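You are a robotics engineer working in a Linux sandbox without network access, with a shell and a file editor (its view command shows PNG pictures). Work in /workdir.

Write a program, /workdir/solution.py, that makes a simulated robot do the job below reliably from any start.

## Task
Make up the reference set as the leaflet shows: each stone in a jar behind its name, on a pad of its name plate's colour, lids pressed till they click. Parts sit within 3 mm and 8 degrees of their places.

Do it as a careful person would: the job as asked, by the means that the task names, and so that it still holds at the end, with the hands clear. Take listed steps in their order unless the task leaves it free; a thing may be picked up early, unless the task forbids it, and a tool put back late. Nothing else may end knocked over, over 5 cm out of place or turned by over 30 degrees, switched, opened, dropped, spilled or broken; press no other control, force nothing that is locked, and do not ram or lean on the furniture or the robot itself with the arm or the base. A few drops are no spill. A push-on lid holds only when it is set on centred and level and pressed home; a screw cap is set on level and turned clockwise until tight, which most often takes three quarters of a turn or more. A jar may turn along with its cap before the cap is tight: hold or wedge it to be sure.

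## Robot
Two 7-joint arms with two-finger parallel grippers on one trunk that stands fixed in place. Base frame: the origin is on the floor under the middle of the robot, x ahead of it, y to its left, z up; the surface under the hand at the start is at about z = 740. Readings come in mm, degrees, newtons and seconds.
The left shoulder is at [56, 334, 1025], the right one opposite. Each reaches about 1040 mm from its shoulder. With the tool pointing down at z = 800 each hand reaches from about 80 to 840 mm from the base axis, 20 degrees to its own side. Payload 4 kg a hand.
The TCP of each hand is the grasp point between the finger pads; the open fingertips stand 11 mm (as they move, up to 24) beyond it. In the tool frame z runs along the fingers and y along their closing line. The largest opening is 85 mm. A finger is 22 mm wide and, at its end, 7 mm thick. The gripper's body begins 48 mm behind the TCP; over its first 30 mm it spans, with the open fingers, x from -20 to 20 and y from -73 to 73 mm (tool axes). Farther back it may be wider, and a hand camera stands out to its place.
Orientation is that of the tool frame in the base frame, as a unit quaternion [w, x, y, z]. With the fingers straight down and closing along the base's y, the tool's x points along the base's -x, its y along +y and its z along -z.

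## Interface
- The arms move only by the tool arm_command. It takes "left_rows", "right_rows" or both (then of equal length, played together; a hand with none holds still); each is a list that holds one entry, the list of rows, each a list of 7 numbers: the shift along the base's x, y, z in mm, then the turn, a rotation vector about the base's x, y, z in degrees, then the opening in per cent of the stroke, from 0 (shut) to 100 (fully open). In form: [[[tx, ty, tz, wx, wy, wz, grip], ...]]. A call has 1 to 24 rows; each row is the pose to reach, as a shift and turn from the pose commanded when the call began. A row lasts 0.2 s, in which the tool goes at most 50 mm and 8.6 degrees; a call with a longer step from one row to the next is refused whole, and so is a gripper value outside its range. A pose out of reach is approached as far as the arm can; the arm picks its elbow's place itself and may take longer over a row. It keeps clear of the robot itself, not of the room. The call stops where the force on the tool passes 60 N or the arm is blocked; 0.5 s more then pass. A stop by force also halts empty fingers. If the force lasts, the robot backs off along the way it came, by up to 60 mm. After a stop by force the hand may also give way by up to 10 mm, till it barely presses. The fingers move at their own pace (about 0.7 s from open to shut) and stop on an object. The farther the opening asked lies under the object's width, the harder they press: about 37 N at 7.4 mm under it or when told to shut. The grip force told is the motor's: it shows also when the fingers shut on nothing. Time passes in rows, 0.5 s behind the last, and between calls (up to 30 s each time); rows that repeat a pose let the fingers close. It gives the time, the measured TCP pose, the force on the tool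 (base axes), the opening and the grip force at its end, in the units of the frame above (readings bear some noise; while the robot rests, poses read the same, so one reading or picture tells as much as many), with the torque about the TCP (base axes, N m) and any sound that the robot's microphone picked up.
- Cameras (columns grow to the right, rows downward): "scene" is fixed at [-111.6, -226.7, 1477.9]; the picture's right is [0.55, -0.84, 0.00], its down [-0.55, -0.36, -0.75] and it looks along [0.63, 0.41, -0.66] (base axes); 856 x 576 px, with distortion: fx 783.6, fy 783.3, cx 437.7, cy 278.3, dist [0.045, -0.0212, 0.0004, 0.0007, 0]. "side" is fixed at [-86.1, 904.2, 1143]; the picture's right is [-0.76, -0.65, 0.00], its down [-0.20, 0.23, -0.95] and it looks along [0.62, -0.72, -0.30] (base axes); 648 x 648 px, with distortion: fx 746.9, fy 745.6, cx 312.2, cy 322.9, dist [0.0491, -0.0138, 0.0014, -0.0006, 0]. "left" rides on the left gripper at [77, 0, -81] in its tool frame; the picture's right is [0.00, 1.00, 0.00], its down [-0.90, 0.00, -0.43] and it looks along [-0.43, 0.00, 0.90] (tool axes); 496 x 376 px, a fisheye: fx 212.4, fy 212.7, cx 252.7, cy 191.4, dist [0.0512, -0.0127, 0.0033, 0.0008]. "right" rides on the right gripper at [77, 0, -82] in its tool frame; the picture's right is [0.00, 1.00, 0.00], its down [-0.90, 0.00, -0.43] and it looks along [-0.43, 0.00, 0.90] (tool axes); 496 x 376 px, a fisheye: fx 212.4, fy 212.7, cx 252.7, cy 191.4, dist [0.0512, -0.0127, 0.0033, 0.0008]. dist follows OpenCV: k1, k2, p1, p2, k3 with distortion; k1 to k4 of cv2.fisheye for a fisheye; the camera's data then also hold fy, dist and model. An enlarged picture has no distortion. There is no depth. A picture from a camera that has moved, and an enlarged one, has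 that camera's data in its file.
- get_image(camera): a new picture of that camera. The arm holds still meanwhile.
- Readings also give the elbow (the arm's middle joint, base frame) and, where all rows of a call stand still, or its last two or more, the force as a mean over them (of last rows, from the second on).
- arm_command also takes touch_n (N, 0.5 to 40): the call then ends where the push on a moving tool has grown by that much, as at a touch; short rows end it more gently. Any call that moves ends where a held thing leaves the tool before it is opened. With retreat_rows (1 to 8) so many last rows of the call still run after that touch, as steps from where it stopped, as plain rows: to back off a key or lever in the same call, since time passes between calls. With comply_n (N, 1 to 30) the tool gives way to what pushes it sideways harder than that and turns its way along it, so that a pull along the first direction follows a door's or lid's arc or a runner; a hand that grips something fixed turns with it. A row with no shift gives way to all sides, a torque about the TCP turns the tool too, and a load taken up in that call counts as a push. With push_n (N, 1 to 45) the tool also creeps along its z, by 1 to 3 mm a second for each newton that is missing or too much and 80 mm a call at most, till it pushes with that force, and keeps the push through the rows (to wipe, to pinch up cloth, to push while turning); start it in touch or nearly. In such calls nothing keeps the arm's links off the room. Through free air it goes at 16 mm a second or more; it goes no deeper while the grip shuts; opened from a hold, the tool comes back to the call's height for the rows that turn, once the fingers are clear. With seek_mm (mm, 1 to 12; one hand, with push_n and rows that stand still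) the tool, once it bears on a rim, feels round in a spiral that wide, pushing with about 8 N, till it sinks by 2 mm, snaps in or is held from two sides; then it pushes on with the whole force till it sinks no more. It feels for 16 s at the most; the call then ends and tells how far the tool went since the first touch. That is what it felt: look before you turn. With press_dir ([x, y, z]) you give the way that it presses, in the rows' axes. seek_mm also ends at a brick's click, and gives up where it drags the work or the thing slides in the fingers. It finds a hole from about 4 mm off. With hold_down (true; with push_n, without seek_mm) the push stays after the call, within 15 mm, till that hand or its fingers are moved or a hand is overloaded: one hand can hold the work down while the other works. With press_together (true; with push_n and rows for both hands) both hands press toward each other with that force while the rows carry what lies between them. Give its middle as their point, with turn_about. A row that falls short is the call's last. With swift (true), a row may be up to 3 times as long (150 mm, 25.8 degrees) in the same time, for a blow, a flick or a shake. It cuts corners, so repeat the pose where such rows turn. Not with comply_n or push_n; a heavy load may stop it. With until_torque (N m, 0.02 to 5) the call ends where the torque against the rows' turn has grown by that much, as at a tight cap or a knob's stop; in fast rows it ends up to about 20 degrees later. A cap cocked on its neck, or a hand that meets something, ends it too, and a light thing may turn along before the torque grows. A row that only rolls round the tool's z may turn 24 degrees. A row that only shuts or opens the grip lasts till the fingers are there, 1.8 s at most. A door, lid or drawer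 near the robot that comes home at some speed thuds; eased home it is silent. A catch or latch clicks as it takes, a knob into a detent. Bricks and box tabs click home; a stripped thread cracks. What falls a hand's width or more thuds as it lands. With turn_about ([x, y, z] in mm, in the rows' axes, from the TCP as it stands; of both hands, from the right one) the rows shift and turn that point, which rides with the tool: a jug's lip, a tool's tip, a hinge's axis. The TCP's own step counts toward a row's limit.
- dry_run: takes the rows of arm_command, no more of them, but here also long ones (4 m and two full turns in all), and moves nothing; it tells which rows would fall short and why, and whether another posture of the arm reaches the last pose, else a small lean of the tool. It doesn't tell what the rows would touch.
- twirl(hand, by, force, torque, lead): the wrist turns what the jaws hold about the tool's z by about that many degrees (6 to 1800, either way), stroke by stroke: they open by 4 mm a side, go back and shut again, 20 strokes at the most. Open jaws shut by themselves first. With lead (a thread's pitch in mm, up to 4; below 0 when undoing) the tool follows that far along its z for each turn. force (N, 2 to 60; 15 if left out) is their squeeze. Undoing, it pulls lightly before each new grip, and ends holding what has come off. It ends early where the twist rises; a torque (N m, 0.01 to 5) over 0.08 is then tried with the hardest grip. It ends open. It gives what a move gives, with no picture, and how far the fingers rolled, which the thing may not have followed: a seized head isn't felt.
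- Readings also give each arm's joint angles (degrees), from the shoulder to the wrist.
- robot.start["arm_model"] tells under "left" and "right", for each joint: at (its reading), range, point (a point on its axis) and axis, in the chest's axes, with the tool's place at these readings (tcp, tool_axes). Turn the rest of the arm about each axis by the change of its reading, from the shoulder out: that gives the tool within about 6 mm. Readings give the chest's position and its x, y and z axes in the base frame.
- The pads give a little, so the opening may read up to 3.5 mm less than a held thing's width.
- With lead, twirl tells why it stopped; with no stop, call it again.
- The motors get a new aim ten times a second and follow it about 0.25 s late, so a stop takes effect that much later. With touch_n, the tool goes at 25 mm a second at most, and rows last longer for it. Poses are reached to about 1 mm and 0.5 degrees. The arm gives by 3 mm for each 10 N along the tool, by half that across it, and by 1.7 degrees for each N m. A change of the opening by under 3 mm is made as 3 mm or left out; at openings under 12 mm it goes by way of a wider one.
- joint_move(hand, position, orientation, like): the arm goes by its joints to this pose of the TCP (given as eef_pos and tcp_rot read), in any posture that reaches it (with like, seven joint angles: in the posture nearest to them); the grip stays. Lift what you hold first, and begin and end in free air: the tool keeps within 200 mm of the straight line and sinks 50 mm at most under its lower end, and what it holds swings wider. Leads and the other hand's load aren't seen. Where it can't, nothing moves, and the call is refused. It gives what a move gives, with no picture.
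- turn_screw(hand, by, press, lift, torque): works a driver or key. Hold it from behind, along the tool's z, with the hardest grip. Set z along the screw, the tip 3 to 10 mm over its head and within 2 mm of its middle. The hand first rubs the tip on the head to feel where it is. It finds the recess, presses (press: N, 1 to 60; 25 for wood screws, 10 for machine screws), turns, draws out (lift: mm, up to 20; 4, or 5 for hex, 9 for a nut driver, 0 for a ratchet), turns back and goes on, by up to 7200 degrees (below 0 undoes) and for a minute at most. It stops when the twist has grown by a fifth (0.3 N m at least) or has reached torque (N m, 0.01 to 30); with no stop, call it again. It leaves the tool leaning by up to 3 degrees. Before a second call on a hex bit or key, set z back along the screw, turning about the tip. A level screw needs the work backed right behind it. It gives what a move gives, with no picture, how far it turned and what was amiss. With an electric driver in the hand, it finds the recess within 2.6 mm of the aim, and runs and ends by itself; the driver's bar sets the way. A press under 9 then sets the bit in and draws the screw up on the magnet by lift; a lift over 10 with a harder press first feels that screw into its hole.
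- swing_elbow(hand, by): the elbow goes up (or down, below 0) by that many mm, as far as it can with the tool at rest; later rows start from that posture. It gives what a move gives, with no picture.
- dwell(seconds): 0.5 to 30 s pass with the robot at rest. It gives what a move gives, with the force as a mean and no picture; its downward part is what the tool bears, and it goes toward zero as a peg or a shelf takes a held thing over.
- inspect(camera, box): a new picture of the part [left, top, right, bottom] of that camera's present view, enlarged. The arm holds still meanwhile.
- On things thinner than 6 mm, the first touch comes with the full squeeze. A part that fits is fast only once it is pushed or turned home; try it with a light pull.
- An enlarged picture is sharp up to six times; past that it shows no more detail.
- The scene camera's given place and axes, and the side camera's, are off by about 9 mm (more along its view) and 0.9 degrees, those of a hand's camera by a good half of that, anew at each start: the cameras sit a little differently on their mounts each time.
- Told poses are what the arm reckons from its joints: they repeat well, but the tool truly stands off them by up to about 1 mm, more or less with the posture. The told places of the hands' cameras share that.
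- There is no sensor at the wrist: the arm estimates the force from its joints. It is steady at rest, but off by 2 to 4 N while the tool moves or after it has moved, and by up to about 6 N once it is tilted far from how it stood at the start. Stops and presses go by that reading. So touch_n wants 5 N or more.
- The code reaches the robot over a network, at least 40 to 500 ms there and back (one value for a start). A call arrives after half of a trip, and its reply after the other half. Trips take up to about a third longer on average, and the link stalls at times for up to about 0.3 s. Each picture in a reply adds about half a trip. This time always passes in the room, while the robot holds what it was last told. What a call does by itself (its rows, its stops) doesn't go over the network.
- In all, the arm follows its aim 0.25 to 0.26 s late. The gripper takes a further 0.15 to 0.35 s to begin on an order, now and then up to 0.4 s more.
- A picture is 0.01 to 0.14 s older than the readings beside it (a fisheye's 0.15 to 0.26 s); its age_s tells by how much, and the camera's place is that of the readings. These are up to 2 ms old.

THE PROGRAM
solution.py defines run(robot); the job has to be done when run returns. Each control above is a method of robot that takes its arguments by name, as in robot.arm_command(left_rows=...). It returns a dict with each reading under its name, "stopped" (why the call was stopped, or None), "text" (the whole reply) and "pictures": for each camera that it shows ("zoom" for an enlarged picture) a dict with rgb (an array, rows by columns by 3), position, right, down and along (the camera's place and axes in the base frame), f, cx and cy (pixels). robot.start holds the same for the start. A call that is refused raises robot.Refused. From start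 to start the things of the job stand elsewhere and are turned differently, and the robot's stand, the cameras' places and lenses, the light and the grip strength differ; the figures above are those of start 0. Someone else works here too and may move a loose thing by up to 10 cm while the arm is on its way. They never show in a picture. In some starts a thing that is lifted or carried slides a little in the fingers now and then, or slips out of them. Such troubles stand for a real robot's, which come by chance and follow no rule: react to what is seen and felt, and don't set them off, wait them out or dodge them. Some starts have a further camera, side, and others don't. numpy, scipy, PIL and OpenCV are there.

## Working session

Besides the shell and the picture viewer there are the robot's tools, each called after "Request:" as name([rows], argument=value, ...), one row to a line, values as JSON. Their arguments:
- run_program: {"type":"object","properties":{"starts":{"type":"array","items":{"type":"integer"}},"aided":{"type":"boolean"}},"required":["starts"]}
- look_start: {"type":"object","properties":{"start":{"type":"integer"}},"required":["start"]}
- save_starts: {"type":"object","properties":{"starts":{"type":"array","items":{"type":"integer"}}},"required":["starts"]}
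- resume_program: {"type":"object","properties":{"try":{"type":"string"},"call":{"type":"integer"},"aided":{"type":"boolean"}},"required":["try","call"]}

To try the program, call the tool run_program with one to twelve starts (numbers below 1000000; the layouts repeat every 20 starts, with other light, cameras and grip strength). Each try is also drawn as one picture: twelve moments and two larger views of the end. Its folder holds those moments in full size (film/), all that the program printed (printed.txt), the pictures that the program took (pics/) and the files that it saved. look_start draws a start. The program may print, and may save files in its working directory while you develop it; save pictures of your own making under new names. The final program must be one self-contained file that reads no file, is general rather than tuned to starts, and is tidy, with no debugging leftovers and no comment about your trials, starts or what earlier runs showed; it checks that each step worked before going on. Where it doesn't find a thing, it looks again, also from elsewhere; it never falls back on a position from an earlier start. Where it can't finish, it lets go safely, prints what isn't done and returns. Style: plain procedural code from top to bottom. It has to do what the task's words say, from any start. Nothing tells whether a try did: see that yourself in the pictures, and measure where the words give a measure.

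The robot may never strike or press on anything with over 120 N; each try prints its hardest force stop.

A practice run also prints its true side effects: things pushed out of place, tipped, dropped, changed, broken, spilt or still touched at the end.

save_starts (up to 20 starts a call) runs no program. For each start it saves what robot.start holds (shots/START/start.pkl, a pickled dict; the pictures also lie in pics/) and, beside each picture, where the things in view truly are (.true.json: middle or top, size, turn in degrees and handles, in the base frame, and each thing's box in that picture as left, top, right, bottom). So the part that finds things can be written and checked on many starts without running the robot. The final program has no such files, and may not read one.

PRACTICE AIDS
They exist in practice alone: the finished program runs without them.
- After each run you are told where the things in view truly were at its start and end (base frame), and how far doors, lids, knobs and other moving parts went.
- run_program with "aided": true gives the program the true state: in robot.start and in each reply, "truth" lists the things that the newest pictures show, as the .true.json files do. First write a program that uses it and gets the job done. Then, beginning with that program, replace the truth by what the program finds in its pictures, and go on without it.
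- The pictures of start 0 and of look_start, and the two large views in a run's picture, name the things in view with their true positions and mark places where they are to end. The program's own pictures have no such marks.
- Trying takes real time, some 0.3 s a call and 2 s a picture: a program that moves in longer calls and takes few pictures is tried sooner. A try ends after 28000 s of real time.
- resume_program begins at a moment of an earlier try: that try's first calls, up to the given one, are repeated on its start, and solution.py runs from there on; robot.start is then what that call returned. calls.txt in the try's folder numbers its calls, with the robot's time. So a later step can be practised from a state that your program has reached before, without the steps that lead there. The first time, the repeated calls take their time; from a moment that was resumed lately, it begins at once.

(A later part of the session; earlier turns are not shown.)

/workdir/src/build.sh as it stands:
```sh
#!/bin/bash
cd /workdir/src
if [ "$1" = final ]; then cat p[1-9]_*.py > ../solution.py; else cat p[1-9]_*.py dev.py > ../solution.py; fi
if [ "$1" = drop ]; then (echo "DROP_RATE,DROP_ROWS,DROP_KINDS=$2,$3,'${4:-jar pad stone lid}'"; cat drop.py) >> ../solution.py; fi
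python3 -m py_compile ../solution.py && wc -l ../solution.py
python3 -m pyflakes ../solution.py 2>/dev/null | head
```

```bash
cd /workdir/src; cat dev.py; cat drop.py; cat off2.py; cat strayset.py; cat ../ev.sh; ./build.sh final; cp ../solution.py /workdir/final_v1.py
```

```text
# ================= dev wrapper
import pickle, time, sys, traceback
np.set_printoptions(suppress=True,linewidth=300,precision=2)
LOG=open('log.txt','w')
def log(*a): print(round(world.readings['time'],1),f'#{DEV.calls}',*a,file=LOG,flush=True)
DEV=SimpleNamespace(n=0,truth=[],J={h:[] for h in HANDS},calls=0,t0=time.process_time())
NAMES={'jar':'gem jar','white pad':'jar pad','black pad':'jar pad','lid':'jar lid'}
def tr(name,c,r=60):
    L=[t for t in DEV.truth if NAMES.get(name,name) in t['name'] and distance(t['centre'],c)<r]
    if not L: return None
    t=min(L,key=lambda t:distance(t['centre'],c)); return t['centre'],t['yaw'],t['tilt']
class Proxy:
    def __init__(s,r): s.r=r; s.start=r.start; s.Refused=r.Refused
    def __getattr__(s,n):
        def f(**k):
            DEV.calls+=1
            rep=getattr(s.r,n)(**k)
            if n=='inspect': DEV.truth=rep.get('truth') or []; DEV.pic=rep['pictures']['zoom']
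            for a in HANDS:
                if a+'_joint angles' in rep: DEV.J[a].append(rep[a+'_joint angles'])
            if n=='joint_move': log('joint move',k['hand'],rep[k['hand']+'_joint angles'],rep.get('stopped'))
            if 'seek_mm' in k: log('   SEEK',[l[:90] for l in rep['text'].split('\n') if 'first touch' in l])
            h=[l for l in rep['text'].split('\n') if l.startswith('heard')]
            if h: log('  ',h)
            if rep.get('stopped') and 'touch_n' not in k: log('   stopped',rep['stopped'][:110])
            return rep
        return f
def state(): return dict(missing=set(world.missing),chart=world.chart and np.packbits(world.chart.table),holder=world.holder,leaflet=world.leaflet,layers=list(world.layers),parts=[dict(vars(p)) for p in world.parts],arms={h:{k:v for k,v in vars(a).items() if k!='lens'} for h,a in world.arms.items()})
_look=look
def look(hand,centre,radius):
    v=_look(hand,centre,radius); DEV.n+=1
    f=sys._getframe(1); tag=f.f_code.co_name
    if tag in('look_at','scan'): tag=f.f_back.f_code.co_name
    p=dict(DEV.pic); p['rgb']=cv2.imencode('.png',p['rgb'])[1]
    pickle.dump(dict(pic=p,hand=hand,truth=DEV.truth,centre=centre,radius=radius,state=state(),call=DEV.calls),open(f'v{DEV.n:03d}_{tag}.pkl','wb'))
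    if tag in('look_round','see_seated') and world.missing: log('    truth',[(t['name'][:9],t['centre'],t['tilt']) for t in DEV.truth if any(NAMES.get(m,m) in t['name'] for m in world.missing) and distance(t['centre'],centre)<150])
    odd=[(t['name'],t['centre'],t['tilt']) for t in DEV.truth if t['tilt']>3]
    if odd and odd!=getattr(DEV,'odd',None): log('   TILTED',odd); DEV.odd=odd
    return v
def wrapf(name,before=None,after=None):
    f=globals()[name]
    def g(*a,**k):
        if before: before(*a,**k)
        r=f(*a,**k)
        if after: after(r,*a,**k)
        return r
    globals()[name]=g
def st(h): return f"h{height_of(h):.1f} gap {reading(h,'finger_gap')}/{reading(h,'finger_force')} F{reading(h,'ft_force')}"
def plist(): return ' '.join(f"{p.name[:3]}{p.place.round().astype(int).tolist()}{'?'*p.doubts}".replace(' ','') for p in sorted(world.parts,key=lambda p:p.name))
wrapf('put_in',lambda n,s:log('==',n,s))
wrapf('pick_up',lambda h,p,n,l=0:log(' pick',h,p.name,p.place,l))
wrapf('put_down',lambda h,p:log(' put_down',h,p))
wrapf('take_out',lambda h,n,f,s:log(' TAKE OUT',f))
wrapf('survey',lambda:log('survey',world.surveys))
wrapf('find_holder',None,lambda r,h,a:log('find_holder',h,a,r,world.holder,tr('holder',a,500)))
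wrapf('calibrate',None,lambda r,h:log('calibrate',h,r,world.arms[h].mount,world.holder))
wrapf('feel_height',None,lambda r,h:log('table',h,round(world.arms[h].table,2)))
wrapf('get_ready',None,lambda r:log('ready',world.leaflet,len(world.parts),plist()))
wrapf('grip',None,lambda r,h,n,f,b:log(' grip',st(h),world.arms[h].held.offset))
wrapf('lower',None,lambda r,h,g:log(f'   lower short {r:.1f}',st(h)))
wrapf('check_hold',None,lambda r,h:log(' hold',world.arms[h].held.offset,st(h)))
wrapf('measure',None,lambda r,v,k,p,b,l=0:log(f'   measure v{DEV.n}',r if r is None else (r-[*p[:2],0]),f'score {DEV.score:.2f}',(lambda t:t and (np.array(t[0])-[*p[:2],740+b+k.height/2],t[1],t[2]))(tr([n for n in KINDS if KINDS[n] is k][0],p))))
wrapf('measure_seated',None,lambda r,v,k,s:log(f'   seated v{DEV.n}',r if r is None else (r-[*slot_place(s),0]),f'score {DEV.score:.2f}',(lambda t:t and (np.array(t[0])-[*slot_place(s),740+k.seat+k.height/2],t[1],t[2]))(tr([n for n in KINDS if KINDS[n] is k][0],slot_place(s)))))
wrapf('fit_rings',None,lambda r,*a:setattr(DEV,'score',r[1]))
wrapf('fit_stone',None,lambda r,*a:setattr(DEV,'score',r[1]))
wrapf('fit_holder',None,lambda r,v,h,*a:setattr(DEV,'hf',(r.plates,r.holder-h)))
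wrapf('holder_in_place',None,lambda r,h,s:log(f'   holder v{DEV.n}',r,*DEV.hf))
wrapf('recover',lambda:log(' recover',*[(h,a.pose,a.held and a.held.name) for h,a in world.arms.items() if not parked(h)]))
wrapf('press_lid',None,lambda r,h,s:log(' pressed',r))
wrapf('look_round',None,lambda r,h,p:log(f' look_round v{DEV.n}',p,plist()))
_print=print
def print(*a,**k):
    if 'file' in k: return _print(*a,**k)
    log('PRINT',*a)
    DEV.said=getattr(DEV,'said',0)+a[0].startswith('Setback')
_run=run
def run(robot):
    try: _run(Proxy(robot))
    except Exception:
        log('CRASH',traceback.format_exc()); raise
    _print(world.layers,'setbacks',DEV.said)
    log('joints',*[(np.min(DEV.J[h],0),np.max(DEV.J[h],0)) for h in HANDS])
    log('end cpu',round(time.process_time()-DEV.t0))
_go=go
def go(hand,goal):
    try: _go(hand,goal)
    except Setback:
        log('   GO FAILED',hand,goal,world.arms[hand].pose,reading(hand,'joint angles'),[l[:200] for l in world.readings['text'].split('\n') if not l.startswith(('left_','right_','chest','time'))]); raise
def restore(robot,f):
    begin(Proxy(robot) if 'left' in robot.start.get('pictures',{}) and 'right' in robot.start['pictures'] else Lensed(robot))
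    s=pickle.load(open(f,'rb'))['state']
    world.missing=set(s.get('missing',()))
    world.holder,world.leaflet,world.layers=s['holder'],s['leaflet'],s['layers']; world.parts=[SimpleNamespace(**p) for p in s['parts']]
    for h in HANDS: vars(world.arms[h]).update(s['arms'][h])
    if s.get('chart') is not None: world.chart=SimpleNamespace(grid=level_grid((600,100),700,4,0),table=np.unpackbits(s['chart'])[:351*351].reshape(351,351)>0)
def Lensed(robot):
    p=Proxy(robot); r=robot.dwell(seconds=.5); p.start=dict(r); p.start['pictures']={h:robot.get_image(camera=h)['pictures'][h] for h in HANDS}; return p

# ================= fault injection: lets go of parts on the way, to practise the recovery
DEV.rng=np.random.default_rng(int(time.time()*1000)%2**31); DEV.dropped=set(); DEV.slot=None
_put_in=put_in
def put_in(n,s):
    DEV.slot=(n,s); return _put_in(n,s)
_carry=carry
def carry(hand,place,yaw):
    arm=world.arms[hand]
    if DEV.slot in DEV.dropped or distance(place,arm.aim)<50 or KINDS[arm.held.name].family not in DROP_KINDS: return _carry(hand,place,yaw)
    DEV.dropped.add(DEV.slot)
    if DEV.rng.random()>DROP_RATE: return _carry(hand,place,yaw)
    global move
    _move=move
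    def bad(hand,goal,step=40.,**o):
        global move
        start=arm.aim; span=goal-start
        if np.linalg.norm(span[:2])<30: return _move(hand,goal,step,**o)
        move=_move
        count=int(np.ceil(max(np.linalg.norm(span[:3])/step,np.linalg.norm(span[3:])/8,1)))
        k=int(DEV.rng.integers(0,max(1,min(count-2,DROP_ROWS))))
        poses=[start+span*min(i+1,count)/count for i in range(k+4)]
        rows=rows_for(hand,poses)
        for r in rows[hand+'_rows'][0][k:]: r[6]=100*(KINDS[arm.held.name].width+3)/STROKE
        world.readings.update(world.robot.arm_command(**rows)); arm.pose=measured_pose(hand,poses[-1][3]); arm.aim=poses[-1]
        log('DROP',arm.held.name,'row',k,'of',count,'at',into_frame(arm.pose[:2],world.holder)); DEV.after=arm.held.name
        return 'injected drop'
    move=bad
    try: _carry(hand,place,yaw)
    finally: move=_move
_lr=look_round
def look_round(hand,place):
    _lr(hand,place)
    if getattr(DEV,'after',None):
        log('LANDED',DEV.after,f'v{DEV.n}',[(into_frame(t['centre'][:2],world.holder).round().tolist(),t['centre'][2]-740,t['tilt']) for t in DEV.truth if NAMES.get(DEV.after,DEV.after) in t['name'] and distance(t['centre'],place)<110 and not(t['tilt']<2 and abs(t['centre'][2]-740-KINDS[DEV.after].seat-KINDS[DEV.after].height/2)<1.5 and any(distance(t['centre'],slot_place(s))<3 and world.layers[s]>[DEV.after in q for q in STEPS].index(True) for s in range(4)))]); DEV.after=None
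import glob,pickle,time,sys,os
for f in sorted(glob.glob('/workdir/src/p[1-9]_*.py')): exec(compile(open(f).read(),f,'exec'))
sys.path.insert(0,'/workdir')
from mont import mont
np.set_printoptions(suppress=True,linewidth=250,precision=2)
def load(f):
    d=pickle.load(open(f,'rb')); s=d['state']
    world.holder,world.leaflet,world.layers=s['holder'],s['leaflet'],s['layers']; world.parts=[SimpleNamespace(**p) for p in s['parts']]
    world.arms={h:SimpleNamespace(**s['arms'][h]) for h in HANDS}
    p=dict(d['pic']); p['rgb']=cv2.imdecode(p['rgb'],1)
    v=make_view(d['hand'],p); v.d=d; v.name=f.split('runs/')[1].replace('_start','s')[:-4]; v.rgb=p['rgb']; v.bgr=p['rgb'][...,::-1].copy(); return v
def V(run,start,n): return load(glob.glob(f'/workdir/runs/{run:03d}_start{start}/v{n:03d}_*.pkl')[0])
def files(runs,tag): return sorted(f for r in runs for f in glob.glob(f'/workdir/runs/{r:03d}_*/v*_{tag}.pkl'))
NAMES={'jar':'gem jar','white pad':'jar pad','black pad':'jar pad','lid':'jar lid'}
def tr(v,kind,c=None):
    L=[t for t in v.d['truth'] if NAMES.get(kind,kind) in t['name']]
    if not L: return None
    if c is None: return L[0]
    return min(L,key=lambda t:np.linalg.norm((np.array(t['centre'])-[0,0,740])[:len(c)]-c))
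def th(v):
    t=tr(v,'holder'); return None if t is None else np.r_[t['centre'][:2],t['yaw']]
def show(L,cols=4,w=400,out='a'):
    ims=[]
    for v in L:
        if isinstance(v,tuple): v=V(*v)
        im=v.bgr.copy(); cv2.putText(im,v.name,(4,18),0,.55,(0,255,255),1); ims.append(im)
    mont(ims,f'/workdir/v/{out}.png',cols,w)
from off2 import *
import re
D=[]
for lg in sorted(glob.glob('/workdir/runs/024_*/log.txt')):
    s=int(lg.split('start')[1].split('/')[0]); prev={}
    for name,n in re.findall(r'THROWN (.*) v(\d+)',open(lg).read()):
        n=int(n); vs=[V(24,s,k) for k in(n-2,n-1,n,n+1)]
        T={}
        for v in vs:
            for t in v.d['truth']:
                if NAMES.get(name,name) in t['name']: T[tuple(t['centre'])]=t
        step=[name in q for q in STEPS].index(True); h=th(vs[1]); out=[]
        for c,t in T.items():
            l=into_frame(np.array(c[:2]),h)
            if any(distance(l,(SLOT_X[k],10))<3 and world.layers[k]>step and t['tilt']<5 and c[2]<790 and abs(c[2]-740-KINDS[name].seat-KINDS[name].height/2)<2 for k in range(4)): continue
            if abs(l[0])<230 and abs(l[1])<140: out.append((c,l.round().astype(int).tolist(),int(c[2]-740),t['tilt']))
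        new=[o for o in out if not any(np.linalg.norm(np.subtract(o[0],p))<3 for p in prev.get(name,[])) ]
        prev[name]=[o[0] for o in out]
        D.append((s,n,name,out))
        print(s,n,name,''.join(map(str,world.layers)),[o[1:] for o in new if (abs(o[1][0])<170 and abs(o[1][1])<80) or o[3]>3],end=' | ')
    print()
pickle.dump(D,open('/workdir/v/stray.pkl','wb'))
#!/bin/bash
for d in /workdir/runs/$1_start*; do echo "#### ${d##*/} $(grep -h 'end cpu' $d/log.txt)"; grep -E "CRASH|Error|calibrate.*False|Setback|TILTED|JOINT|SEEK|thud|TAKE|survey [1-9]|not done|holder v.*False|pressed False|passed its" $d/log.txt | cut -c1-${2:-150} | sed 's/PRINT Setback//' | awk '{k=$0; sub(/^[^ ]* [^ ]* /,"",k); if(k==p){n++}else{print}; p=k}' | head -${3:-14}; done
1301 ../solution.py
```

Request:
run_program(starts=[100,101,102,103,104,105,106,107,108,109,110,111])

```text
start 100: the program ran to its end; ended at 741 s after 508 calls; force stops 1, the hardest at 60 N; side effects: none; picture: runs/025_start100/film.png
truly, at the start (base frame, mm): jar holder middle [422.0, 216.0, 752.0], turned -122.0 degrees; gem jar middle [441.0, 442.0, 751.0], turned -95.0 degrees; jar pad middle [577.0, 219.0, 751.0], turned 5.0 degrees; jade stone middle [525.0, -60.0, 746.0], turned -58.0 degrees; gem jar middle [470.0, 544.0, 751.0], turned -93.0 degrees; jar pad middle [615.0, 357.0, 751.0], turned -90.0 degrees; amber stone middle [584.0, 145.0, 746.0], turned 90.0 degrees; gem jar middle [514.0, 413.0, 751.0], turned -88.0 degrees; jar pad middle [640.0, 138.0, 751.0], turned -22.0 degrees; lapis stone middle [430.0, 38.0, 745.0], turned -47.0 degrees; gem jar middle [577.0, 540.0, 751.0], turned -103.0 degrees; jar pad middle [573.0, 298.0, 751.0], turned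 -121.0 degrees; agate stone middle [470.0, -31.0, 746.0], turned 6.0 degrees; jar lid middle [400.0, -41.0, 752.0], turned -128.0 degrees; jar lid middle [680.0, -113.0, 752.0], turned -65.0 degrees; jar lid middle [588.0, -79.0, 752.0], turned -84.0 degrees
truly, at the end (base frame, mm): jar holder middle [346.0, 206.0, 752.0], turned -122.0 degrees; gem jar middle [408.0, 283.0, 767.0], turned -128.0 degrees; jar pad middle [407.0, 283.0, 771.0], turned 2.0 degrees; jade stone middle [408.0, 283.0, 784.0], turned -123.0 degrees; gem jar middle [336.0, 172.0, 767.0], turned 84.0 degrees; jar pad middle [301.0, 117.0, 771.0], turned -105.0 degrees; amber stone middle [372.0, 228.0, 784.0], turned 58.0 degrees; gem jar middle [372.0, 227.0, 767.0], turned -101.0 degrees; jar pad middle [336.0, 172.0, 771.0], turned -173.0 degrees; lapis stone middle [336.0, 171.0, 783.0], turned -118.0 degrees; gem jar middle [302.0, 117.0, 767.0], turned 74.0 degrees; jar pad middle [372.0, 227.0, 771.0], turned -136.0 degrees; agate stone middle [302.0, 117.0, 784.0], turned 57.0 degrees; jar lid middle [372.0, 227.0, 784.0], turned -70.0 degrees; jar lid middle [408.0, 283.0, 784.0], turned 12.0 degrees; jar lid middle [336.0, 172.0, 784.0], turned -177.0 degrees
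JADE: done
AMBER: done
LAPIS: done
AGATE: done

start 101: the program ran to its end; ended at 679 s after 493 calls; force stops 0; side effects: none; picture: runs/025_start101/film.png
truly, at the start (base frame, mm): jar holder middle [494.0, 128.0, 752.0], turned 159.0 degrees; gem jar middle [456.0, 316.0, 751.0], turned -118.0 degrees; jar pad middle [599.0, 284.0, 751.0], turned -92.0 degrees; jade stone middle [633.0, -81.0, 746.0], turned -156.0 degrees; gem jar middle [549.0, 378.0, 751.0], turned -112.0 degrees; jar pad middle [681.0, 273.0, 751.0], turned 16.0 degrees; amber stone middle [424.0, -10.0, 746.0], turned -76.0 degrees; gem jar middle [624.0, 385.0, 751.0], turned -117.0 degrees; jar pad middle [698.0, 84.0, 751.0], turned -105.0 degrees; lapis stone middle [623.0, -38.0, 745.0], turned 151.0 degrees; gem jar middle [573.0, 501.0, 751.0], turned -97.0 degrees; jar pad middle [700.0, 139.0, 751.0], turned 15.0 degrees; agate stone middle [485.0, -40.0, 746.0], turned 38.0 degrees; jar lid middle [477.0, -155.0, 752.0], turned -113.0 degrees; jar lid middle [605.0, -163.0, 752.0], turned -75.0 degrees; jar lid middle [717.0, -100.0, 752.0], turned -110.0 degrees
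truly, at the end (base frame, mm): jar holder middle [494.0, 128.0, 752.0], turned 159.0 degrees; gem jar middle [583.0, 83.0, 767.0], turned 74.0 degrees; jar pad middle [460.0, 130.0, 771.0], turned -98.0 degrees; jade stone middle [583.0, 83.0, 784.0], turned 159.0 degrees; gem jar middle [520.0, 107.0, 767.0], turned 0.0 degrees; jar pad middle [398.0, 154.0, 771.0], turned 18.0 degrees; amber stone middle [520.0, 107.0, 784.0], turned -21.0 degrees; gem jar middle [460.0, 130.0, 767.0], turned 52.0 degrees; jar pad middle [583.0, 83.0, 771.0], turned -95.0 degrees; lapis stone middle [459.0, 130.0, 783.0], turned -163.0 degrees; gem jar middle [397.0, 154.0, 767.0], turned -101.0 degrees; jar pad middle [520.0, 107.0, 771.0], turned 14.0 degrees; agate stone middle [397.0, 154.0, 784.0], turned -20.0 degrees; jar lid middle [397.0, 154.0, 784.0], turned -114.0 degrees; jar lid middle [520.0, 107.0, 784.0], turned -106.0 degrees; jar lid middle [460.0, 130.0, 784.0], turned 178.0 degrees
Setback: the fingers did not get a steady hold of the white pad
JADE: done
AMBER: done
LAPIS: done
AGATE: done

start 102: the program ran to its end; ended at 878 s after 502 calls; force stops 0; side effects: none; picture: runs/025_start102/film.png
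truly, at the start (base frame, mm): jar holder middle [529.0, 70.0, 752.0], turned -85.0 degrees; gem jar middle [491.0, 278.0, 751.0], turned -69.0 degrees; jar pad middle [623.0, 115.0, 751.0], turned 49.0 degrees; jade stone middle [536.0, -213.0, 746.0], turned -120.0 degrees; gem jar middle [393.0, 288.0, 751.0], turned -92.0 degrees; jar pad middle [644.0, 171.0, 751.0], turned -102.0 degrees; amber stone middle [533.0, -158.0, 746.0], turned -82.0 degrees; gem jar middle [579.0, 277.0, 751.0], turned 147.0 degrees; jar pad middle [642.0, -52.0, 751.0], turned -99.0 degrees; lapis stone middle [430.0, -35.0, 745.0], turned -14.0 degrees; gem jar middle [544.0, 371.0, 751.0], turned -126.0 degrees; jar pad middle [621.0, 57.0, 751.0], turned -92.0 degrees; agate stone middle [561.0, -121.0, 746.0], turned 6.0 degrees; jar lid middle [420.0, -118.0, 752.0], turned -113.0 degrees; jar lid middle [575.0, -289.0, 752.0], turned -109.0 degrees; jar lid middle [622.0, -198.0, 752.0], turned -79.0 degrees
truly, at the end (base frame, mm): jar holder middle [529.0, 70.0, 752.0], turned -85.0 degrees; gem jar middle [531.0, 169.0, 767.0], turned -63.0 degrees; jar pad middle [530.0, 169.0, 771.0], turned 44.0 degrees; jade stone middle [531.0, 169.0, 784.0], turned -84.0 degrees; gem jar middle [548.0, -28.0, 767.0], turned 72.0 degrees; jar pad middle [536.0, 103.0, 771.0], turned -101.0 degrees; amber stone middle [536.0, 104.0, 784.0], turned -84.0 degrees; gem jar middle [537.0, 104.0, 767.0], turned 162.0 degrees; jar pad middle [542.0, 38.0, 771.0], turned -174.0 degrees; lapis stone middle [542.0, 38.0, 783.0], turned 39.0 degrees; gem jar middle [542.0, 38.0, 767.0], turned -121.0 degrees; jar pad middle [548.0, -28.0, 771.0], turned -107.0 degrees; agate stone middle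 [548.0, -29.0, 784.0], turned -86.0 degrees; jar lid middle [548.0, -28.0, 784.0], turned -103.0 degrees; jar lid middle [542.0, 38.0, 784.0], turned -103.0 degrees; jar lid middle [531.0, 169.0, 784.0], turned -34.0 degrees
Setback: the jar is not where it was seen
JADE: done
AMBER: done
LAPIS: done
AGATE: done

start 103: the program ran to its end; ended at 725 s after 487 calls; force stops 0; side effects: none; picture: runs/025_start103/film.png
truly, at the start (base frame, mm): jar holder middle [630.0, 209.0, 752.0], turned -90.0 degrees; gem jar middle [497.0, 328.0, 751.0], turned -64.0 degrees; jar pad middle [712.0, 291.0, 751.0], turned 101.0 degrees; jade stone middle [691.0, 24.0, 746.0], turned -119.0 degrees; gem jar middle [523.0, 496.0, 751.0], turned -111.0 degrees; jar pad middle [709.0, 405.0, 751.0], turned -77.0 degrees; amber stone middle [524.0, 179.0, 746.0], turned -75.0 degrees; gem jar middle [642.0, 434.0, 751.0], turned 152.0 degrees; jar pad middle [725.0, 149.0, 751.0], turned -91.0 degrees; lapis stone middle [648.0, -3.0, 745.0], turned -38.0 degrees; gem jar middle [727.0, 536.0, 751.0], turned -86.0 degrees; jar pad middle [720.0, 215.0, 751.0], turned -56.0 degrees; agate stone middle [528.0, 6.0, 746.0], turned -6.0 degrees; jar lid middle [472.0, 10.0, 752.0], turned -88.0 degrees; jar lid middle [606.0, -75.0, 752.0], turned 96.0 degrees; jar lid middle [715.0, -58.0, 752.0], turned -65.0 degrees
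truly, at the end (base frame, mm): jar holder middle [582.0, 164.0, 752.0], turned -99.0 degrees; gem jar middle [607.0, 261.0, 767.0], turned -72.0 degrees; jar pad middle [606.0, 261.0, 771.0], turned -94.0 degrees; jade stone middle [607.0, 261.0, 784.0], turned -100.0 degrees; gem jar middle [588.0, 131.0, 767.0], turned 94.0 degrees; jar pad middle [576.0, 65.0, 771.0], turned -178.0 degrees; amber stone middle [524.0, 179.0, 746.0], turned -75.0 degrees; gem jar middle [597.0, 196.0, 767.0], turned 164.0 degrees; jar pad middle [587.0, 130.0, 771.0], turned -141.0 degrees; lapis stone middle [587.0, 130.0, 783.0], turned -146.0 degrees; gem jar middle [577.0, 65.0, 767.0], turned -95.0 degrees; jar pad middle [597.0, 195.0, 771.0], turned -115.0 degrees; agate stone middle [576.0, 65.0, 784.0], turned -99.0 degrees; jar lid middle [472.0, 10.0, 752.0], turned -88.0 degrees; jar lid middle [606.0, -75.0, 752.0], turned 96.0 degrees; jar lid middle [715.0, -58.0, 752.0], turned -65.0 degrees
Setback: the fingers met something on their way down to the amber
Setback: the fingers met something on their way down to the amber
Setback: the fingers met something on their way down to the amber
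Setback: the fingers met something on their way down to the amber
Setback: the fingers met something on their way down to the amber
Setback: the fingers met something on their way down to the amber
Setback: the fingers met something on their way down to the amber
Setback: the fingers met something on their way down to the amber
JADE: not done, lacks lid
AMBER: not done, lacks amber, lid
LAPIS: not done, lacks lid
AGATE: not done, lacks lid

start 104: the program ran to its end; ended at 766 s after 523 calls; force stops 0; side effects: none; picture: runs/025_start104/film.png
truly, at the start (base frame, mm): jar holder middle [460.0, 191.0, 752.0], turned 13.0 degrees; gem jar middle [510.0, 338.0, 751.0], turned -82.0 degrees; jar pad middle [645.0, 162.0, 751.0], turned -175.0 degrees; jade stone middle [638.0, -80.0, 746.0], turned -113.0 degrees; gem jar middle [465.0, 441.0, 751.0], turned -72.0 degrees; jar pad middle [650.0, 268.0, 751.0], turned -33.0 degrees; amber stone middle [508.0, 52.0, 746.0], turned -66.0 degrees; gem jar middle [662.0, 342.0, 751.0], turned -74.0 degrees; jar pad middle [675.0, 21.0, 751.0], turned 25.0 degrees; lapis stone middle [465.0, -51.0, 745.0], turned -56.0 degrees; gem jar middle [656.0, 444.0, 751.0], turned -114.0 degrees; jar pad middle [675.0, 89.0, 751.0], turned -101.0 degrees; agate stone middle [594.0, -36.0, 746.0], turned 18.0 degrees; jar lid middle [494.0, -174.0, 752.0], turned -81.0 degrees; jar lid middle [617.0, -204.0, 752.0], turned -73.0 degrees; jar lid middle [695.0, -160.0, 752.0], turned -102.0 degrees
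truly, at the end (base frame, mm): jar holder middle [460.0, 192.0, 752.0], turned 13.0 degrees; gem jar middle [362.0, 179.0, 767.0], turned 20.0 degrees; jar pad middle [362.0, 179.0, 771.0], turned -70.0 degrees; jade stone middle [362.0, 179.0, 784.0], turned 12.0 degrees; gem jar middle [426.0, 194.0, 767.0], turned -62.0 degrees; jar pad middle [427.0, 194.0, 771.0], turned -28.0 degrees; amber stone middle [426.0, 194.0, 784.0], turned 12.0 degrees; gem jar middle [491.0, 209.0, 767.0], turned -171.0 degrees; jar pad middle [490.0, 209.0, 771.0], turned -52.0 degrees; lapis stone middle [491.0, 209.0, 783.0], turned 173.0 degrees; gem jar middle [555.0, 223.0, 767.0], turned -111.0 degrees; jar pad middle [555.0, 223.0, 771.0], turned -106.0 degrees; agate stone middle [555.0, 224.0, 784.0], turned 12.0 degrees; jar lid middle [555.0, 223.0, 784.0], turned 152.0 degrees; jar lid middle [362.0, 179.0, 784.0], turned 120.0 degrees; jar lid middle [426.0, 194.0, 784.0], turned -109.0 degrees
Setback: the fingers did not get a steady hold of the jar
Setback: the jar is not where it was seen
JADE: done
AMBER: done
LAPIS: done
AGATE: done

start 105: the program ran to its end; ended at 690 s after 497 calls; force stops 0; side effects: none; picture: runs/025_start105/film.png
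truly, at the start (base frame, mm): jar holder middle [483.0, 91.0, 752.0], turned 167.0 degrees; gem jar middle [554.0, 257.0, 751.0], turned 22.0 degrees; jar pad middle [617.0, 244.0, 751.0], turned -90.0 degrees; jade stone middle [624.0, -145.0, 746.0], turned -89.0 degrees; gem jar middle [476.0, 350.0, 751.0], turned -90.0 degrees; jar pad middle [679.0, 187.0, 751.0], turned -99.0 degrees; amber stone middle [580.0, -46.0, 746.0], turned -57.0 degrees; gem jar middle [558.0, 343.0, 751.0], turned 177.0 degrees; jar pad middle [671.0, 28.0, 751.0], turned -100.0 degrees; lapis stone middle [582.0, -94.0, 745.0], turned -28.0 degrees; gem jar middle [678.0, 401.0, 751.0], turned -87.0 degrees; jar pad middle [669.0, 85.0, 751.0], turned 154.0 degrees; agate stone middle [535.0, -21.0, 746.0], turned -27.0 degrees; jar lid middle [474.0, -114.0, 752.0], turned -91.0 degrees; jar lid middle [556.0, -244.0, 752.0], turned -81.0 degrees; jar lid middle [699.0, -133.0, 752.0], turned -111.0 degrees
truly, at the end (base frame, mm): jar holder middle [483.0, 91.0, 752.0], turned 167.0 degrees; gem jar middle [578.0, 59.0, 767.0], turned -19.0 degrees; jar pad middle [578.0, 59.0, 771.0], turned 54.0 degrees; jade stone middle [579.0, 59.0, 784.0], turned -13.0 degrees; gem jar middle [449.0, 89.0, 767.0], turned 97.0 degrees; jar pad middle [385.0, 105.0, 771.0], turned -103.0 degrees; amber stone middle [513.0, 73.0, 784.0], turned -14.0 degrees; gem jar middle [513.0, 74.0, 767.0], turned 144.0 degrees; jar pad middle [449.0, 89.0, 771.0], turned 37.0 degrees; lapis stone middle [449.0, 90.0, 783.0], turned -158.0 degrees; gem jar middle [385.0, 104.0, 767.0], turned -90.0 degrees; jar pad middle [512.0, 73.0, 771.0], turned 67.0 degrees; agate stone middle [386.0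, 105.0, 784.0], turned -13.0 degrees; jar lid middle [449.0, 89.0, 784.0], turned 166.0 degrees; jar lid middle [385.0, 104.0, 784.0], turned 156.0 degrees; jar lid middle [578.0, 59.0, 784.0], turned 26.0 degrees
JADE: done
AMBER: done
LAPIS: done
AGATE: done

start 106: the program ran to its end; ended at 761 s after 502 calls; force stops 0; side effects: none; picture: runs/025_start106/film.png
truly, at the start (base frame, mm): jar holder middle [380.0, 147.0, 752.0], turned -85.0 degrees; gem jar middle [535.0, 216.0, 751.0], turned -105.0 degrees; jar pad middle [615.0, 191.0, 751.0], turned -108.0 degrees; jade stone middle [624.0, -56.0, 746.0], turned 73.0 degrees; gem jar middle [358.0, 360.0, 751.0], turned -111.0 degrees; jar pad middle [659.0, 283.0, 751.0], turned -86.0 degrees; amber stone middle [368.0, -39.0, 746.0], turned -100.0 degrees; gem jar middle [568.0, 319.0, 751.0], turned -175.0 degrees; jar pad middle [628.0, 44.0, 751.0], turned -78.0 degrees; lapis stone middle [483.0, 43.0, 745.0], turned -77.0 degrees; gem jar middle [533.0, 399.0, 751.0], turned -81.0 degrees; jar pad middle [536.0, 110.0, 751.0], turned -147.0 degrees; agate stone middle [435.0, -73.0, 746.0], turned 10.0 degrees; jar lid middle [493.0, -204.0, 752.0], turned -87.0 degrees; jar lid middle [626.0, -199.0, 752.0], turned -87.0 degrees; jar lid middle [609.0, -134.0, 752.0], turned -91.0 degrees
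truly, at the end (base frame, mm): jar holder middle [380.0, 147.0, 752.0], turned -85.0 degrees; gem jar middle [387.0, 181.0, 767.0], turned -90.0 degrees; jar pad middle [382.0, 246.0, 771.0], turned -114.0 degrees; jade stone middle [383.0, 246.0, 784.0], turned 94.0 degrees; gem jar middle [383.0, 247.0, 767.0], turned -106.0 degrees; jar pad middle [387.0, 181.0, 771.0], turned -76.0 degrees; amber stone middle [387.0, 180.0, 784.0], turned -85.0 degrees; gem jar middle [393.0, 115.0, 767.0], turned -171.0 degrees; jar pad middle [393.0, 115.0, 771.0], turned -117.0 degrees; lapis stone middle [392.0, 115.0, 783.0], turned 179.0 degrees; gem jar middle [399.0, 49.0, 767.0], turned -70.0 degrees; jar pad middle [399.0, 49.0, 771.0], turned -141.0 degrees; agate stone middle [399.0, 49.0, 784.0], turned 95.0 degrees; jar lid middle [393.0, 115.0, 784.0], turned -82.0 degrees; jar lid middle [387.0, 181.0, 784.0], turned -122.0 degrees; jar lid middle [383.0, 247.0, 784.0], turned -6.0 degrees
Setback: the fingers did not get a steady hold of the jar
JADE: done
AMBER: done
LAPIS: done
AGATE: done

start 107: the program ran to its end; ended at 753 s after 480 calls; force stops 0; side effects: none; picture: runs/025_start107/film.png
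truly, at the start (base frame, mm): jar holder middle [373.0, 182.0, 752.0], turned -171.0 degrees; gem jar middle [393.0, 343.0, 751.0], turned -108.0 degrees; jar pad middle [581.0, 135.0, 751.0], turned -120.0 degrees; jade stone middle [616.0, -36.0, 746.0], turned -107.0 degrees; gem jar middle [472.0, 383.0, 751.0], turned -77.0 degrees; jar pad middle [553.0, 245.0, 751.0], turned -86.0 degrees; amber stone middle [442.0, 77.0, 746.0], turned -46.0 degrees; gem jar middle [581.0, 330.0, 751.0], turned -87.0 degrees; jar pad middle [632.0, 78.0, 751.0], turned -76.0 degrees; lapis stone middle [470.0, 2.0, 745.0], turned -9.0 degrees; gem jar middle [561.0, 394.0, 751.0], turned -82.0 degrees; jar pad middle [610.0, 197.0, 751.0], turned -47.0 degrees; agate stone middle [349.0, -15.0, 746.0], turned 12.0 degrees; jar lid middle [483.0, -195.0, 752.0], turned -87.0 degrees; jar lid middle [570.0, -244.0, 752.0], turned -109.0 degrees; jar lid middle [656.0, -150.0, 752.0], turned -60.0 degrees
truly, at the end (base frame, mm): jar holder middle [373.0, 182.0, 752.0], turned -171.0 degrees; gem jar middle [473.0, 187.0, 767.0], turned -149.0 degrees; jar pad middle [472.0, 187.0, 771.0], turned -124.0 degrees; jade stone middle [472.0, 187.0, 784.0], turned -171.0 degrees; gem jar middle [407.0, 177.0, 767.0], turned -108.0 degrees; jar pad middle [407.0, 177.0, 771.0], turned -100.0 degrees; amber stone middle [408.0, 177.0, 784.0], turned -172.0 degrees; gem jar middle [342.0, 167.0, 767.0], turned 71.0 degrees; jar pad middle [342.0, 167.0, 771.0], turned 126.0 degrees; lapis stone middle [342.0, 166.0, 783.0], turned -146.0 degrees; gem jar middle [277.0, 157.0, 767.0], turned -93.0 degrees; jar pad middle [277.0, 157.0, 771.0], turned -61.0 degrees; agate stone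 middle [277.0, 157.0, 784.0], turned 9.0 degrees; jar lid middle [277.0, 157.0, 784.0], turned -88.0 degrees; jar lid middle [407.0, 177.0, 784.0], turned -110.0 degrees; jar lid middle [473.0, 187.0, 784.0], turned -41.0 degrees
JADE: done
AMBER: done
LAPIS: done
AGATE: done

start 108: the program ran to its end; ended at 830 s after 498 calls; force stops 0; side effects: none; picture: runs/025_start108/film.png
truly, at the start (base frame, mm): jar holder middle [468.0, 127.0, 752.0], turned 56.0 degrees; gem jar middle [407.0, 313.0, 751.0], turned -84.0 degrees; jar pad middle [617.0, 158.0, 751.0], turned -94.0 degrees; jade stone middle [434.0, -74.0, 746.0], turned -110.0 degrees; gem jar middle [495.0, 339.0, 751.0], turned -56.0 degrees; jar pad middle [621.0, 241.0, 751.0], turned -98.0 degrees; amber stone middle [508.0, -96.0, 746.0], turned -87.0 degrees; gem jar middle [588.0, 316.0, 751.0], turned -102.0 degrees; jar pad middle [624.0, 47.0, 751.0], turned -82.0 degrees; lapis stone middle [556.0, -73.0, 745.0], turned -56.0 degrees; gem jar middle [679.0, 423.0, 751.0], turned -106.0 degrees; jar pad middle [627.0, 103.0, 751.0], turned -88.0 degrees; agate stone middle [378.0, -106.0, 746.0], turned 6.0 degrees; jar lid middle [448.0, -258.0, 752.0], turned -151.0 degrees; jar lid middle [595.0, -207.0, 752.0], turned -72.0 degrees; jar lid middle [627.0, -117.0, 752.0], turned -87.0 degrees
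truly, at the end (base frame, mm): jar holder middle [468.0, 127.0, 752.0], turned 56.0 degrees; gem jar middle [405.0, 50.0, 767.0], turned 62.0 degrees; jar pad middle [405.0, 49.0, 771.0], turned -4.0 degrees; jade stone middle [405.0, 49.0, 784.0], turned -124.0 degrees; gem jar middle [442.0, 105.0, 767.0], turned -49.0 degrees; jar pad middle [442.0, 105.0, 771.0], turned -99.0 degrees; amber stone middle [442.0, 104.0, 784.0], turned -123.0 degrees; gem jar middle [478.0, 160.0, 767.0], turned 154.0 degrees; jar pad middle [478.0, 160.0, 771.0], turned 155.0 degrees; lapis stone middle [478.0, 161.0, 783.0], turned -7.0 degrees; gem jar middle [515.0, 214.0, 767.0], turned -111.0 degrees; jar pad middle [515.0, 214.0, 771.0], turned -90.0 degrees; agate stone middle [515.0, 215.0, 784.0], turned -124.0 degrees; jar lid middle [515.0, 214.0, 784.0], turned 126.0 degrees; jar lid middle [442.0, 105.0, 784.0], turned -75.0 degrees; jar lid middle [405.0, 50.0, 784.0], turned 139.0 degrees
JADE: done
AMBER: done
LAPIS: done
AGATE: done

start 109: the program ran to its end; ended at 699 s after 493 calls; force stops 0; side effects: none; picture: runs/025_start109/film.png
truly, at the start (base frame, mm): jar holder middle [490.0, 65.0, 752.0], turned -104.0 degrees; gem jar middle [464.0, 269.0, 751.0], turned -96.0 degrees; jar pad middle [632.0, 112.0, 751.0], turned -77.0 degrees; jade stone middle [555.0, -191.0, 746.0], turned 160.0 degrees; gem jar middle [395.0, 356.0, 751.0], turned -116.0 degrees; jar pad middle [633.0, 210.0, 751.0], turned -84.0 degrees; amber stone middle [459.0, -115.0, 746.0], turned -109.0 degrees; gem jar middle [584.0, 272.0, 751.0], turned -104.0 degrees; jar pad middle [618.0, 2.0, 751.0], turned -93.0 degrees; lapis stone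 middle [542.0, -112.0, 745.0], turned -22.0 degrees; gem jar middle [506.0, 352.0, 751.0], turned -62.0 degrees; jar pad middle [603.0, 54.0, 751.0], turned -79.0 degrees; agate stone middle [401.0, -135.0, 746.0], turned -20.0 degrees; jar lid middle [424.0, -207.0, 752.0], turned -77.0 degrees; jar lid middle [495.0, -287.0, 752.0], turned -156.0 degrees; jar lid middle [723.0, -143.0, 752.0], turned -97.0 degrees
truly, at the end (base frame, mm): jar holder middle [490.0, 65.0, 752.0], turned -104.0 degrees; gem jar middle [524.0, 160.0, 767.0], turned -110.0 degrees; jar pad middle [524.0, 160.0, 771.0], turned -92.0 degrees; jade stone middle [523.0, 159.0, 784.0], turned 76.0 degrees; gem jar middle [478.0, -33.0, 767.0], turned -120.0 degrees; jar pad middle [508.0, 95.0, 771.0], turned -89.0 degrees; amber stone middle [509.0, 94.0, 784.0], turned -106.0 degrees; gem jar middle [508.0, 95.0, 767.0], turned -98.0 degrees; jar pad middle [492.0, 31.0, 771.0], turned -180.0 degrees; lapis stone middle [494.0, 31.0, 783.0], turned -118.0 degrees; gem jar middle [493.0, 31.0, 767.0], turned -64.0 degrees; jar pad middle [478.0, -33.0, 771.0], turned -116.0 degrees; agate stone middle [477.0, -33.0, 784.0], turned 75.0 degrees; jar lid middle [508.0, 95.0, 784.0], turned -21.0 degrees; jar lid middle [493.0, 31.0, 784.0], turned 150.0 degrees; jar lid middle [478.0, -33.0, 784.0], turned -101.0 degrees
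JADE: done
AMBER: done
LAPIS: done
AGATE: done

start 110: the program ran to its end; ended at 690 s after 506 calls; force stops 0; side effects: none; picture: runs/025_start110/film.png
truly, at the start (base frame, mm): jar holder middle [437.0, 203.0, 752.0], turned 9.0 degrees; gem jar middle [437.0, 342.0, 751.0], turned -68.0 degrees; jar pad middle [634.0, 234.0, 751.0], turned -100.0 degrees; jade stone middle [436.0, -40.0, 746.0], turned -141.0 degrees; gem jar middle [491.0, 452.0, 751.0], turned -84.0 degrees; jar pad middle [555.0, 356.0, 751.0], turned -112.0 degrees; amber stone middle [455.0, 38.0, 746.0], turned -44.0 degrees; gem jar middle [636.0, 390.0, 751.0], turned -108.0 degrees; jar pad middle [602.0, 4.0, 751.0], turned 128.0 degrees; lapis stone middle [612.0, -48.0, 745.0], turned 74.0 degrees; gem jar middle [611.0, 479.0, 751.0], turned -67.0 degrees; jar pad middle [638.0, 143.0, 751.0], turned -72.0 degrees; agate stone middle [468.0, -90.0, 746.0], turned -8.0 degrees; jar lid middle [428.0, -183.0, 752.0], turned -89.0 degrees; jar lid middle [538.0, -189.0, 752.0], turned -91.0 degrees; jar lid middle [633.0, -117.0, 752.0], turned -108.0 degrees
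truly, at the end (base frame, mm): jar holder middle [437.0, 203.0, 752.0], turned 9.0 degrees; gem jar middle [337.0, 197.0, 767.0], turned 32.0 degrees; jar pad middle [467.0, 219.0, 771.0], turned 111.0 degrees; jade stone middle [338.0, 196.0, 784.0], turned 9.0 degrees; gem jar middle [403.0, 208.0, 767.0], turned -45.0 degrees; jar pad middle [403.0, 207.0, 771.0], turned -82.0 degrees; amber stone middle [403.0, 208.0, 784.0], turned 9.0 degrees; gem jar middle [468.0, 219.0, 767.0], turned 150.0 degrees; jar pad middle [338.0, 196.0, 771.0], turned -152.0 degrees; lapis stone middle [468.0, 219.0, 783.0], turned -47.0 degrees; gem jar middle [534.0, 229.0, 767.0], turned -67.0 degrees; jar pad middle [534.0, 230.0, 771.0], turned -71.0 degrees; agate stone middle [533.0, 229.0, 784.0], turned 9.0 degrees; jar lid middle [468.0, 219.0, 784.0], turned 141.0 degrees; jar lid middle [534.0, 229.0, 784.0], turned -112.0 degrees; jar lid middle [337.0, 197.0, 784.0], turned 81.0 degrees
Setback: the jar is not where it was seen
Setback: the jar is not where it was seen
JADE: done
AMBER: done
LAPIS: done
AGATE: done

start 111: the program ran to its end; ended at 782 s after 517 calls; force stops 0; side effects: none; picture: runs/025_start111/film.png
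truly, at the start (base frame, mm): jar holder middle [413.0, 92.0, 752.0], turned -162.0 degrees; gem jar middle [470.0, 270.0, 751.0], turned -92.0 degrees; jar pad middle [616.0, 171.0, 751.0], turned -89.0 degrees; jade stone middle [576.0, -113.0, 746.0], turned -113.0 degrees; gem jar middle [361.0, 335.0, 751.0], turned -56.0 degrees; jar pad middle [608.0, 240.0, 751.0], turned -20.0 degrees; amber stone middle [465.0, -51.0, 746.0], turned -47.0 degrees; gem jar middle [536.0, 277.0, 751.0], turned -78.0 degrees; jar pad middle [534.0, -55.0, 751.0], turned -125.0 degrees; lapis stone middle [629.0, -86.0, 745.0], turned -17.0 degrees; gem jar middle [556.0, 429.0, 751.0], turned -62.0 degrees; jar pad middle [617.0, 31.0, 751.0], turned -80.0 degrees; agate stone middle [420.0, -84.0, 746.0], turned -96.0 degrees; jar lid middle [413.0, -215.0, 752.0], turned -53.0 degrees; jar lid middle [515.0, -225.0, 752.0], turned -100.0 degrees; jar lid middle [685.0, -134.0, 752.0], turned -105.0 degrees
truly, at the end (base frame, mm): jar holder middle [413.0, 92.0, 752.0], turned -162.0 degrees; gem jar middle [511.0, 113.0, 767.0], turned -136.0 degrees; jar pad middle [511.0, 112.0, 771.0], turned 159.0 degrees; jade stone middle [511.0, 113.0, 784.0], turned -163.0 degrees; gem jar middle [385.0, 72.0, 767.0], turned 142.0 degrees; jar pad middle [448.0, 93.0, 771.0], turned -45.0 degrees; amber stone middle [448.0, 92.0, 784.0], turned -162.0 degrees; gem jar middle [448.0, 92.0, 767.0], turned -100.0 degrees; jar pad middle [385.0, 72.0, 771.0], turned 83.0 degrees; lapis stone middle [386.0, 72.0, 783.0], turned 118.0 degrees; gem jar middle [323.0, 51.0, 767.0], turned -65.0 degrees; jar pad middle [322.0, 51.0, 771.0], turned 17.0 degrees; agate stone middle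 [322.0, 51.0, 784.0], turned 18.0 degrees; jar lid middle [448.0, 92.0, 784.0], turned -56.0 degrees; jar lid middle [385.0, 72.0, 784.0], turned 158.0 degrees; jar lid middle [511.0, 113.0, 784.0], turned -68.0 degrees
Setback: the fingers did not get a steady hold of the jar
JADE: done
AMBER: done
LAPIS: done
AGATE: done
```

```bash
cd /workdir/runs; ls 025_start100 | head; grep -n -i -E "stop|force" 025_start100/calls.txt | head -20; head -5 025_start100/calls.txt; ls 025_start103/pics | tail -5
```

```text
calls.txt
film
film.png
pics
printed.txt
solution.py
1 2.8 s arm_command
2 5.4 s joint_move
3 8.2 s arm_command
4 9.4 s arm_command
5 11.7 s arm_command
528_zoom.png
532_zoom.json
532_zoom.png
533_zoom.json
533_zoom.png
```

View /workdir/runs/025_start103/film.png

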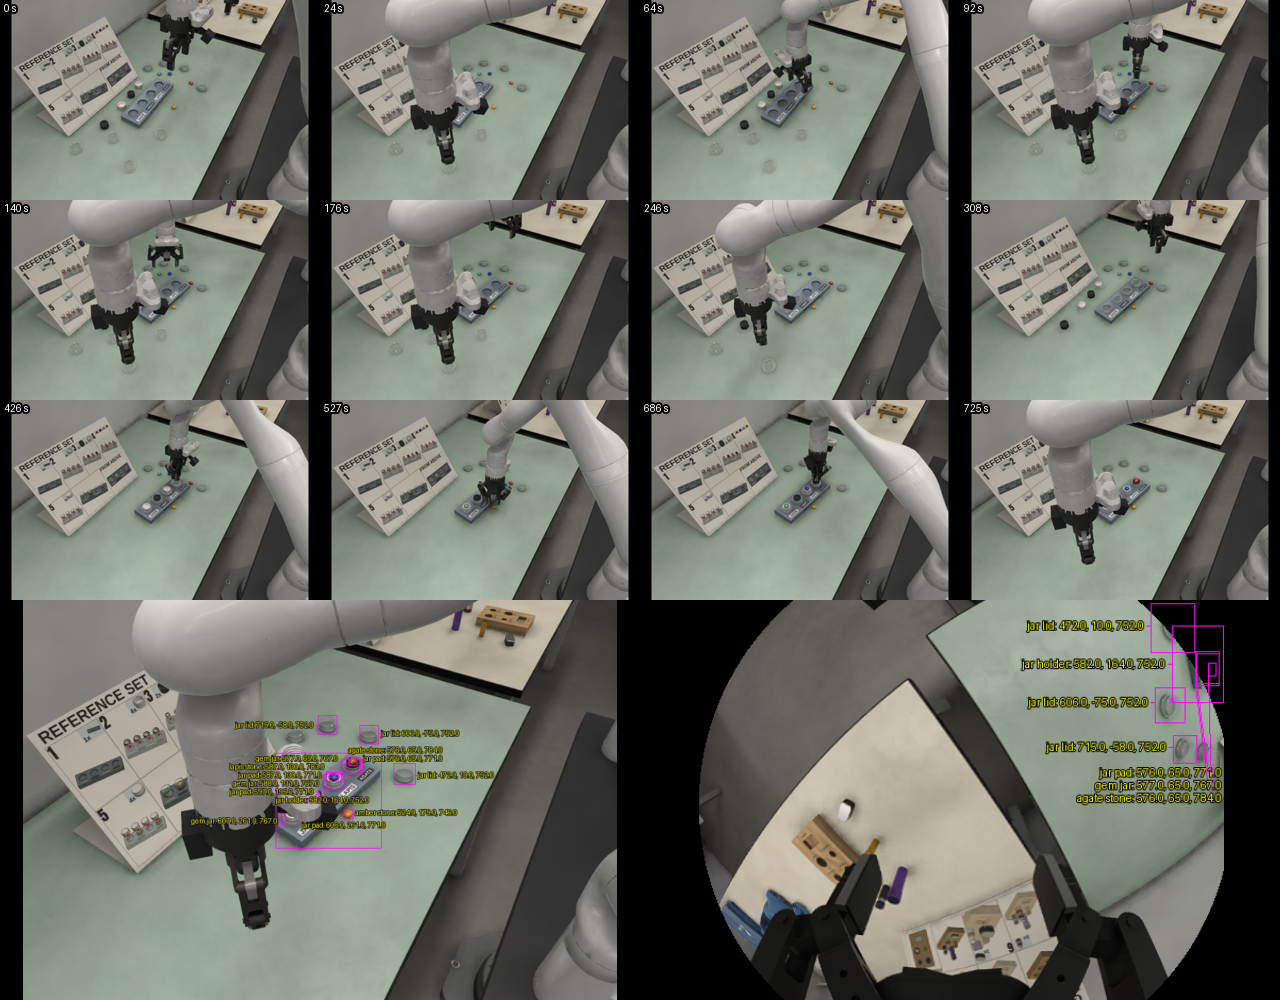

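```bash
cd /workdir/src; ./build.sh
```

```text
1400 ../solution.py
```

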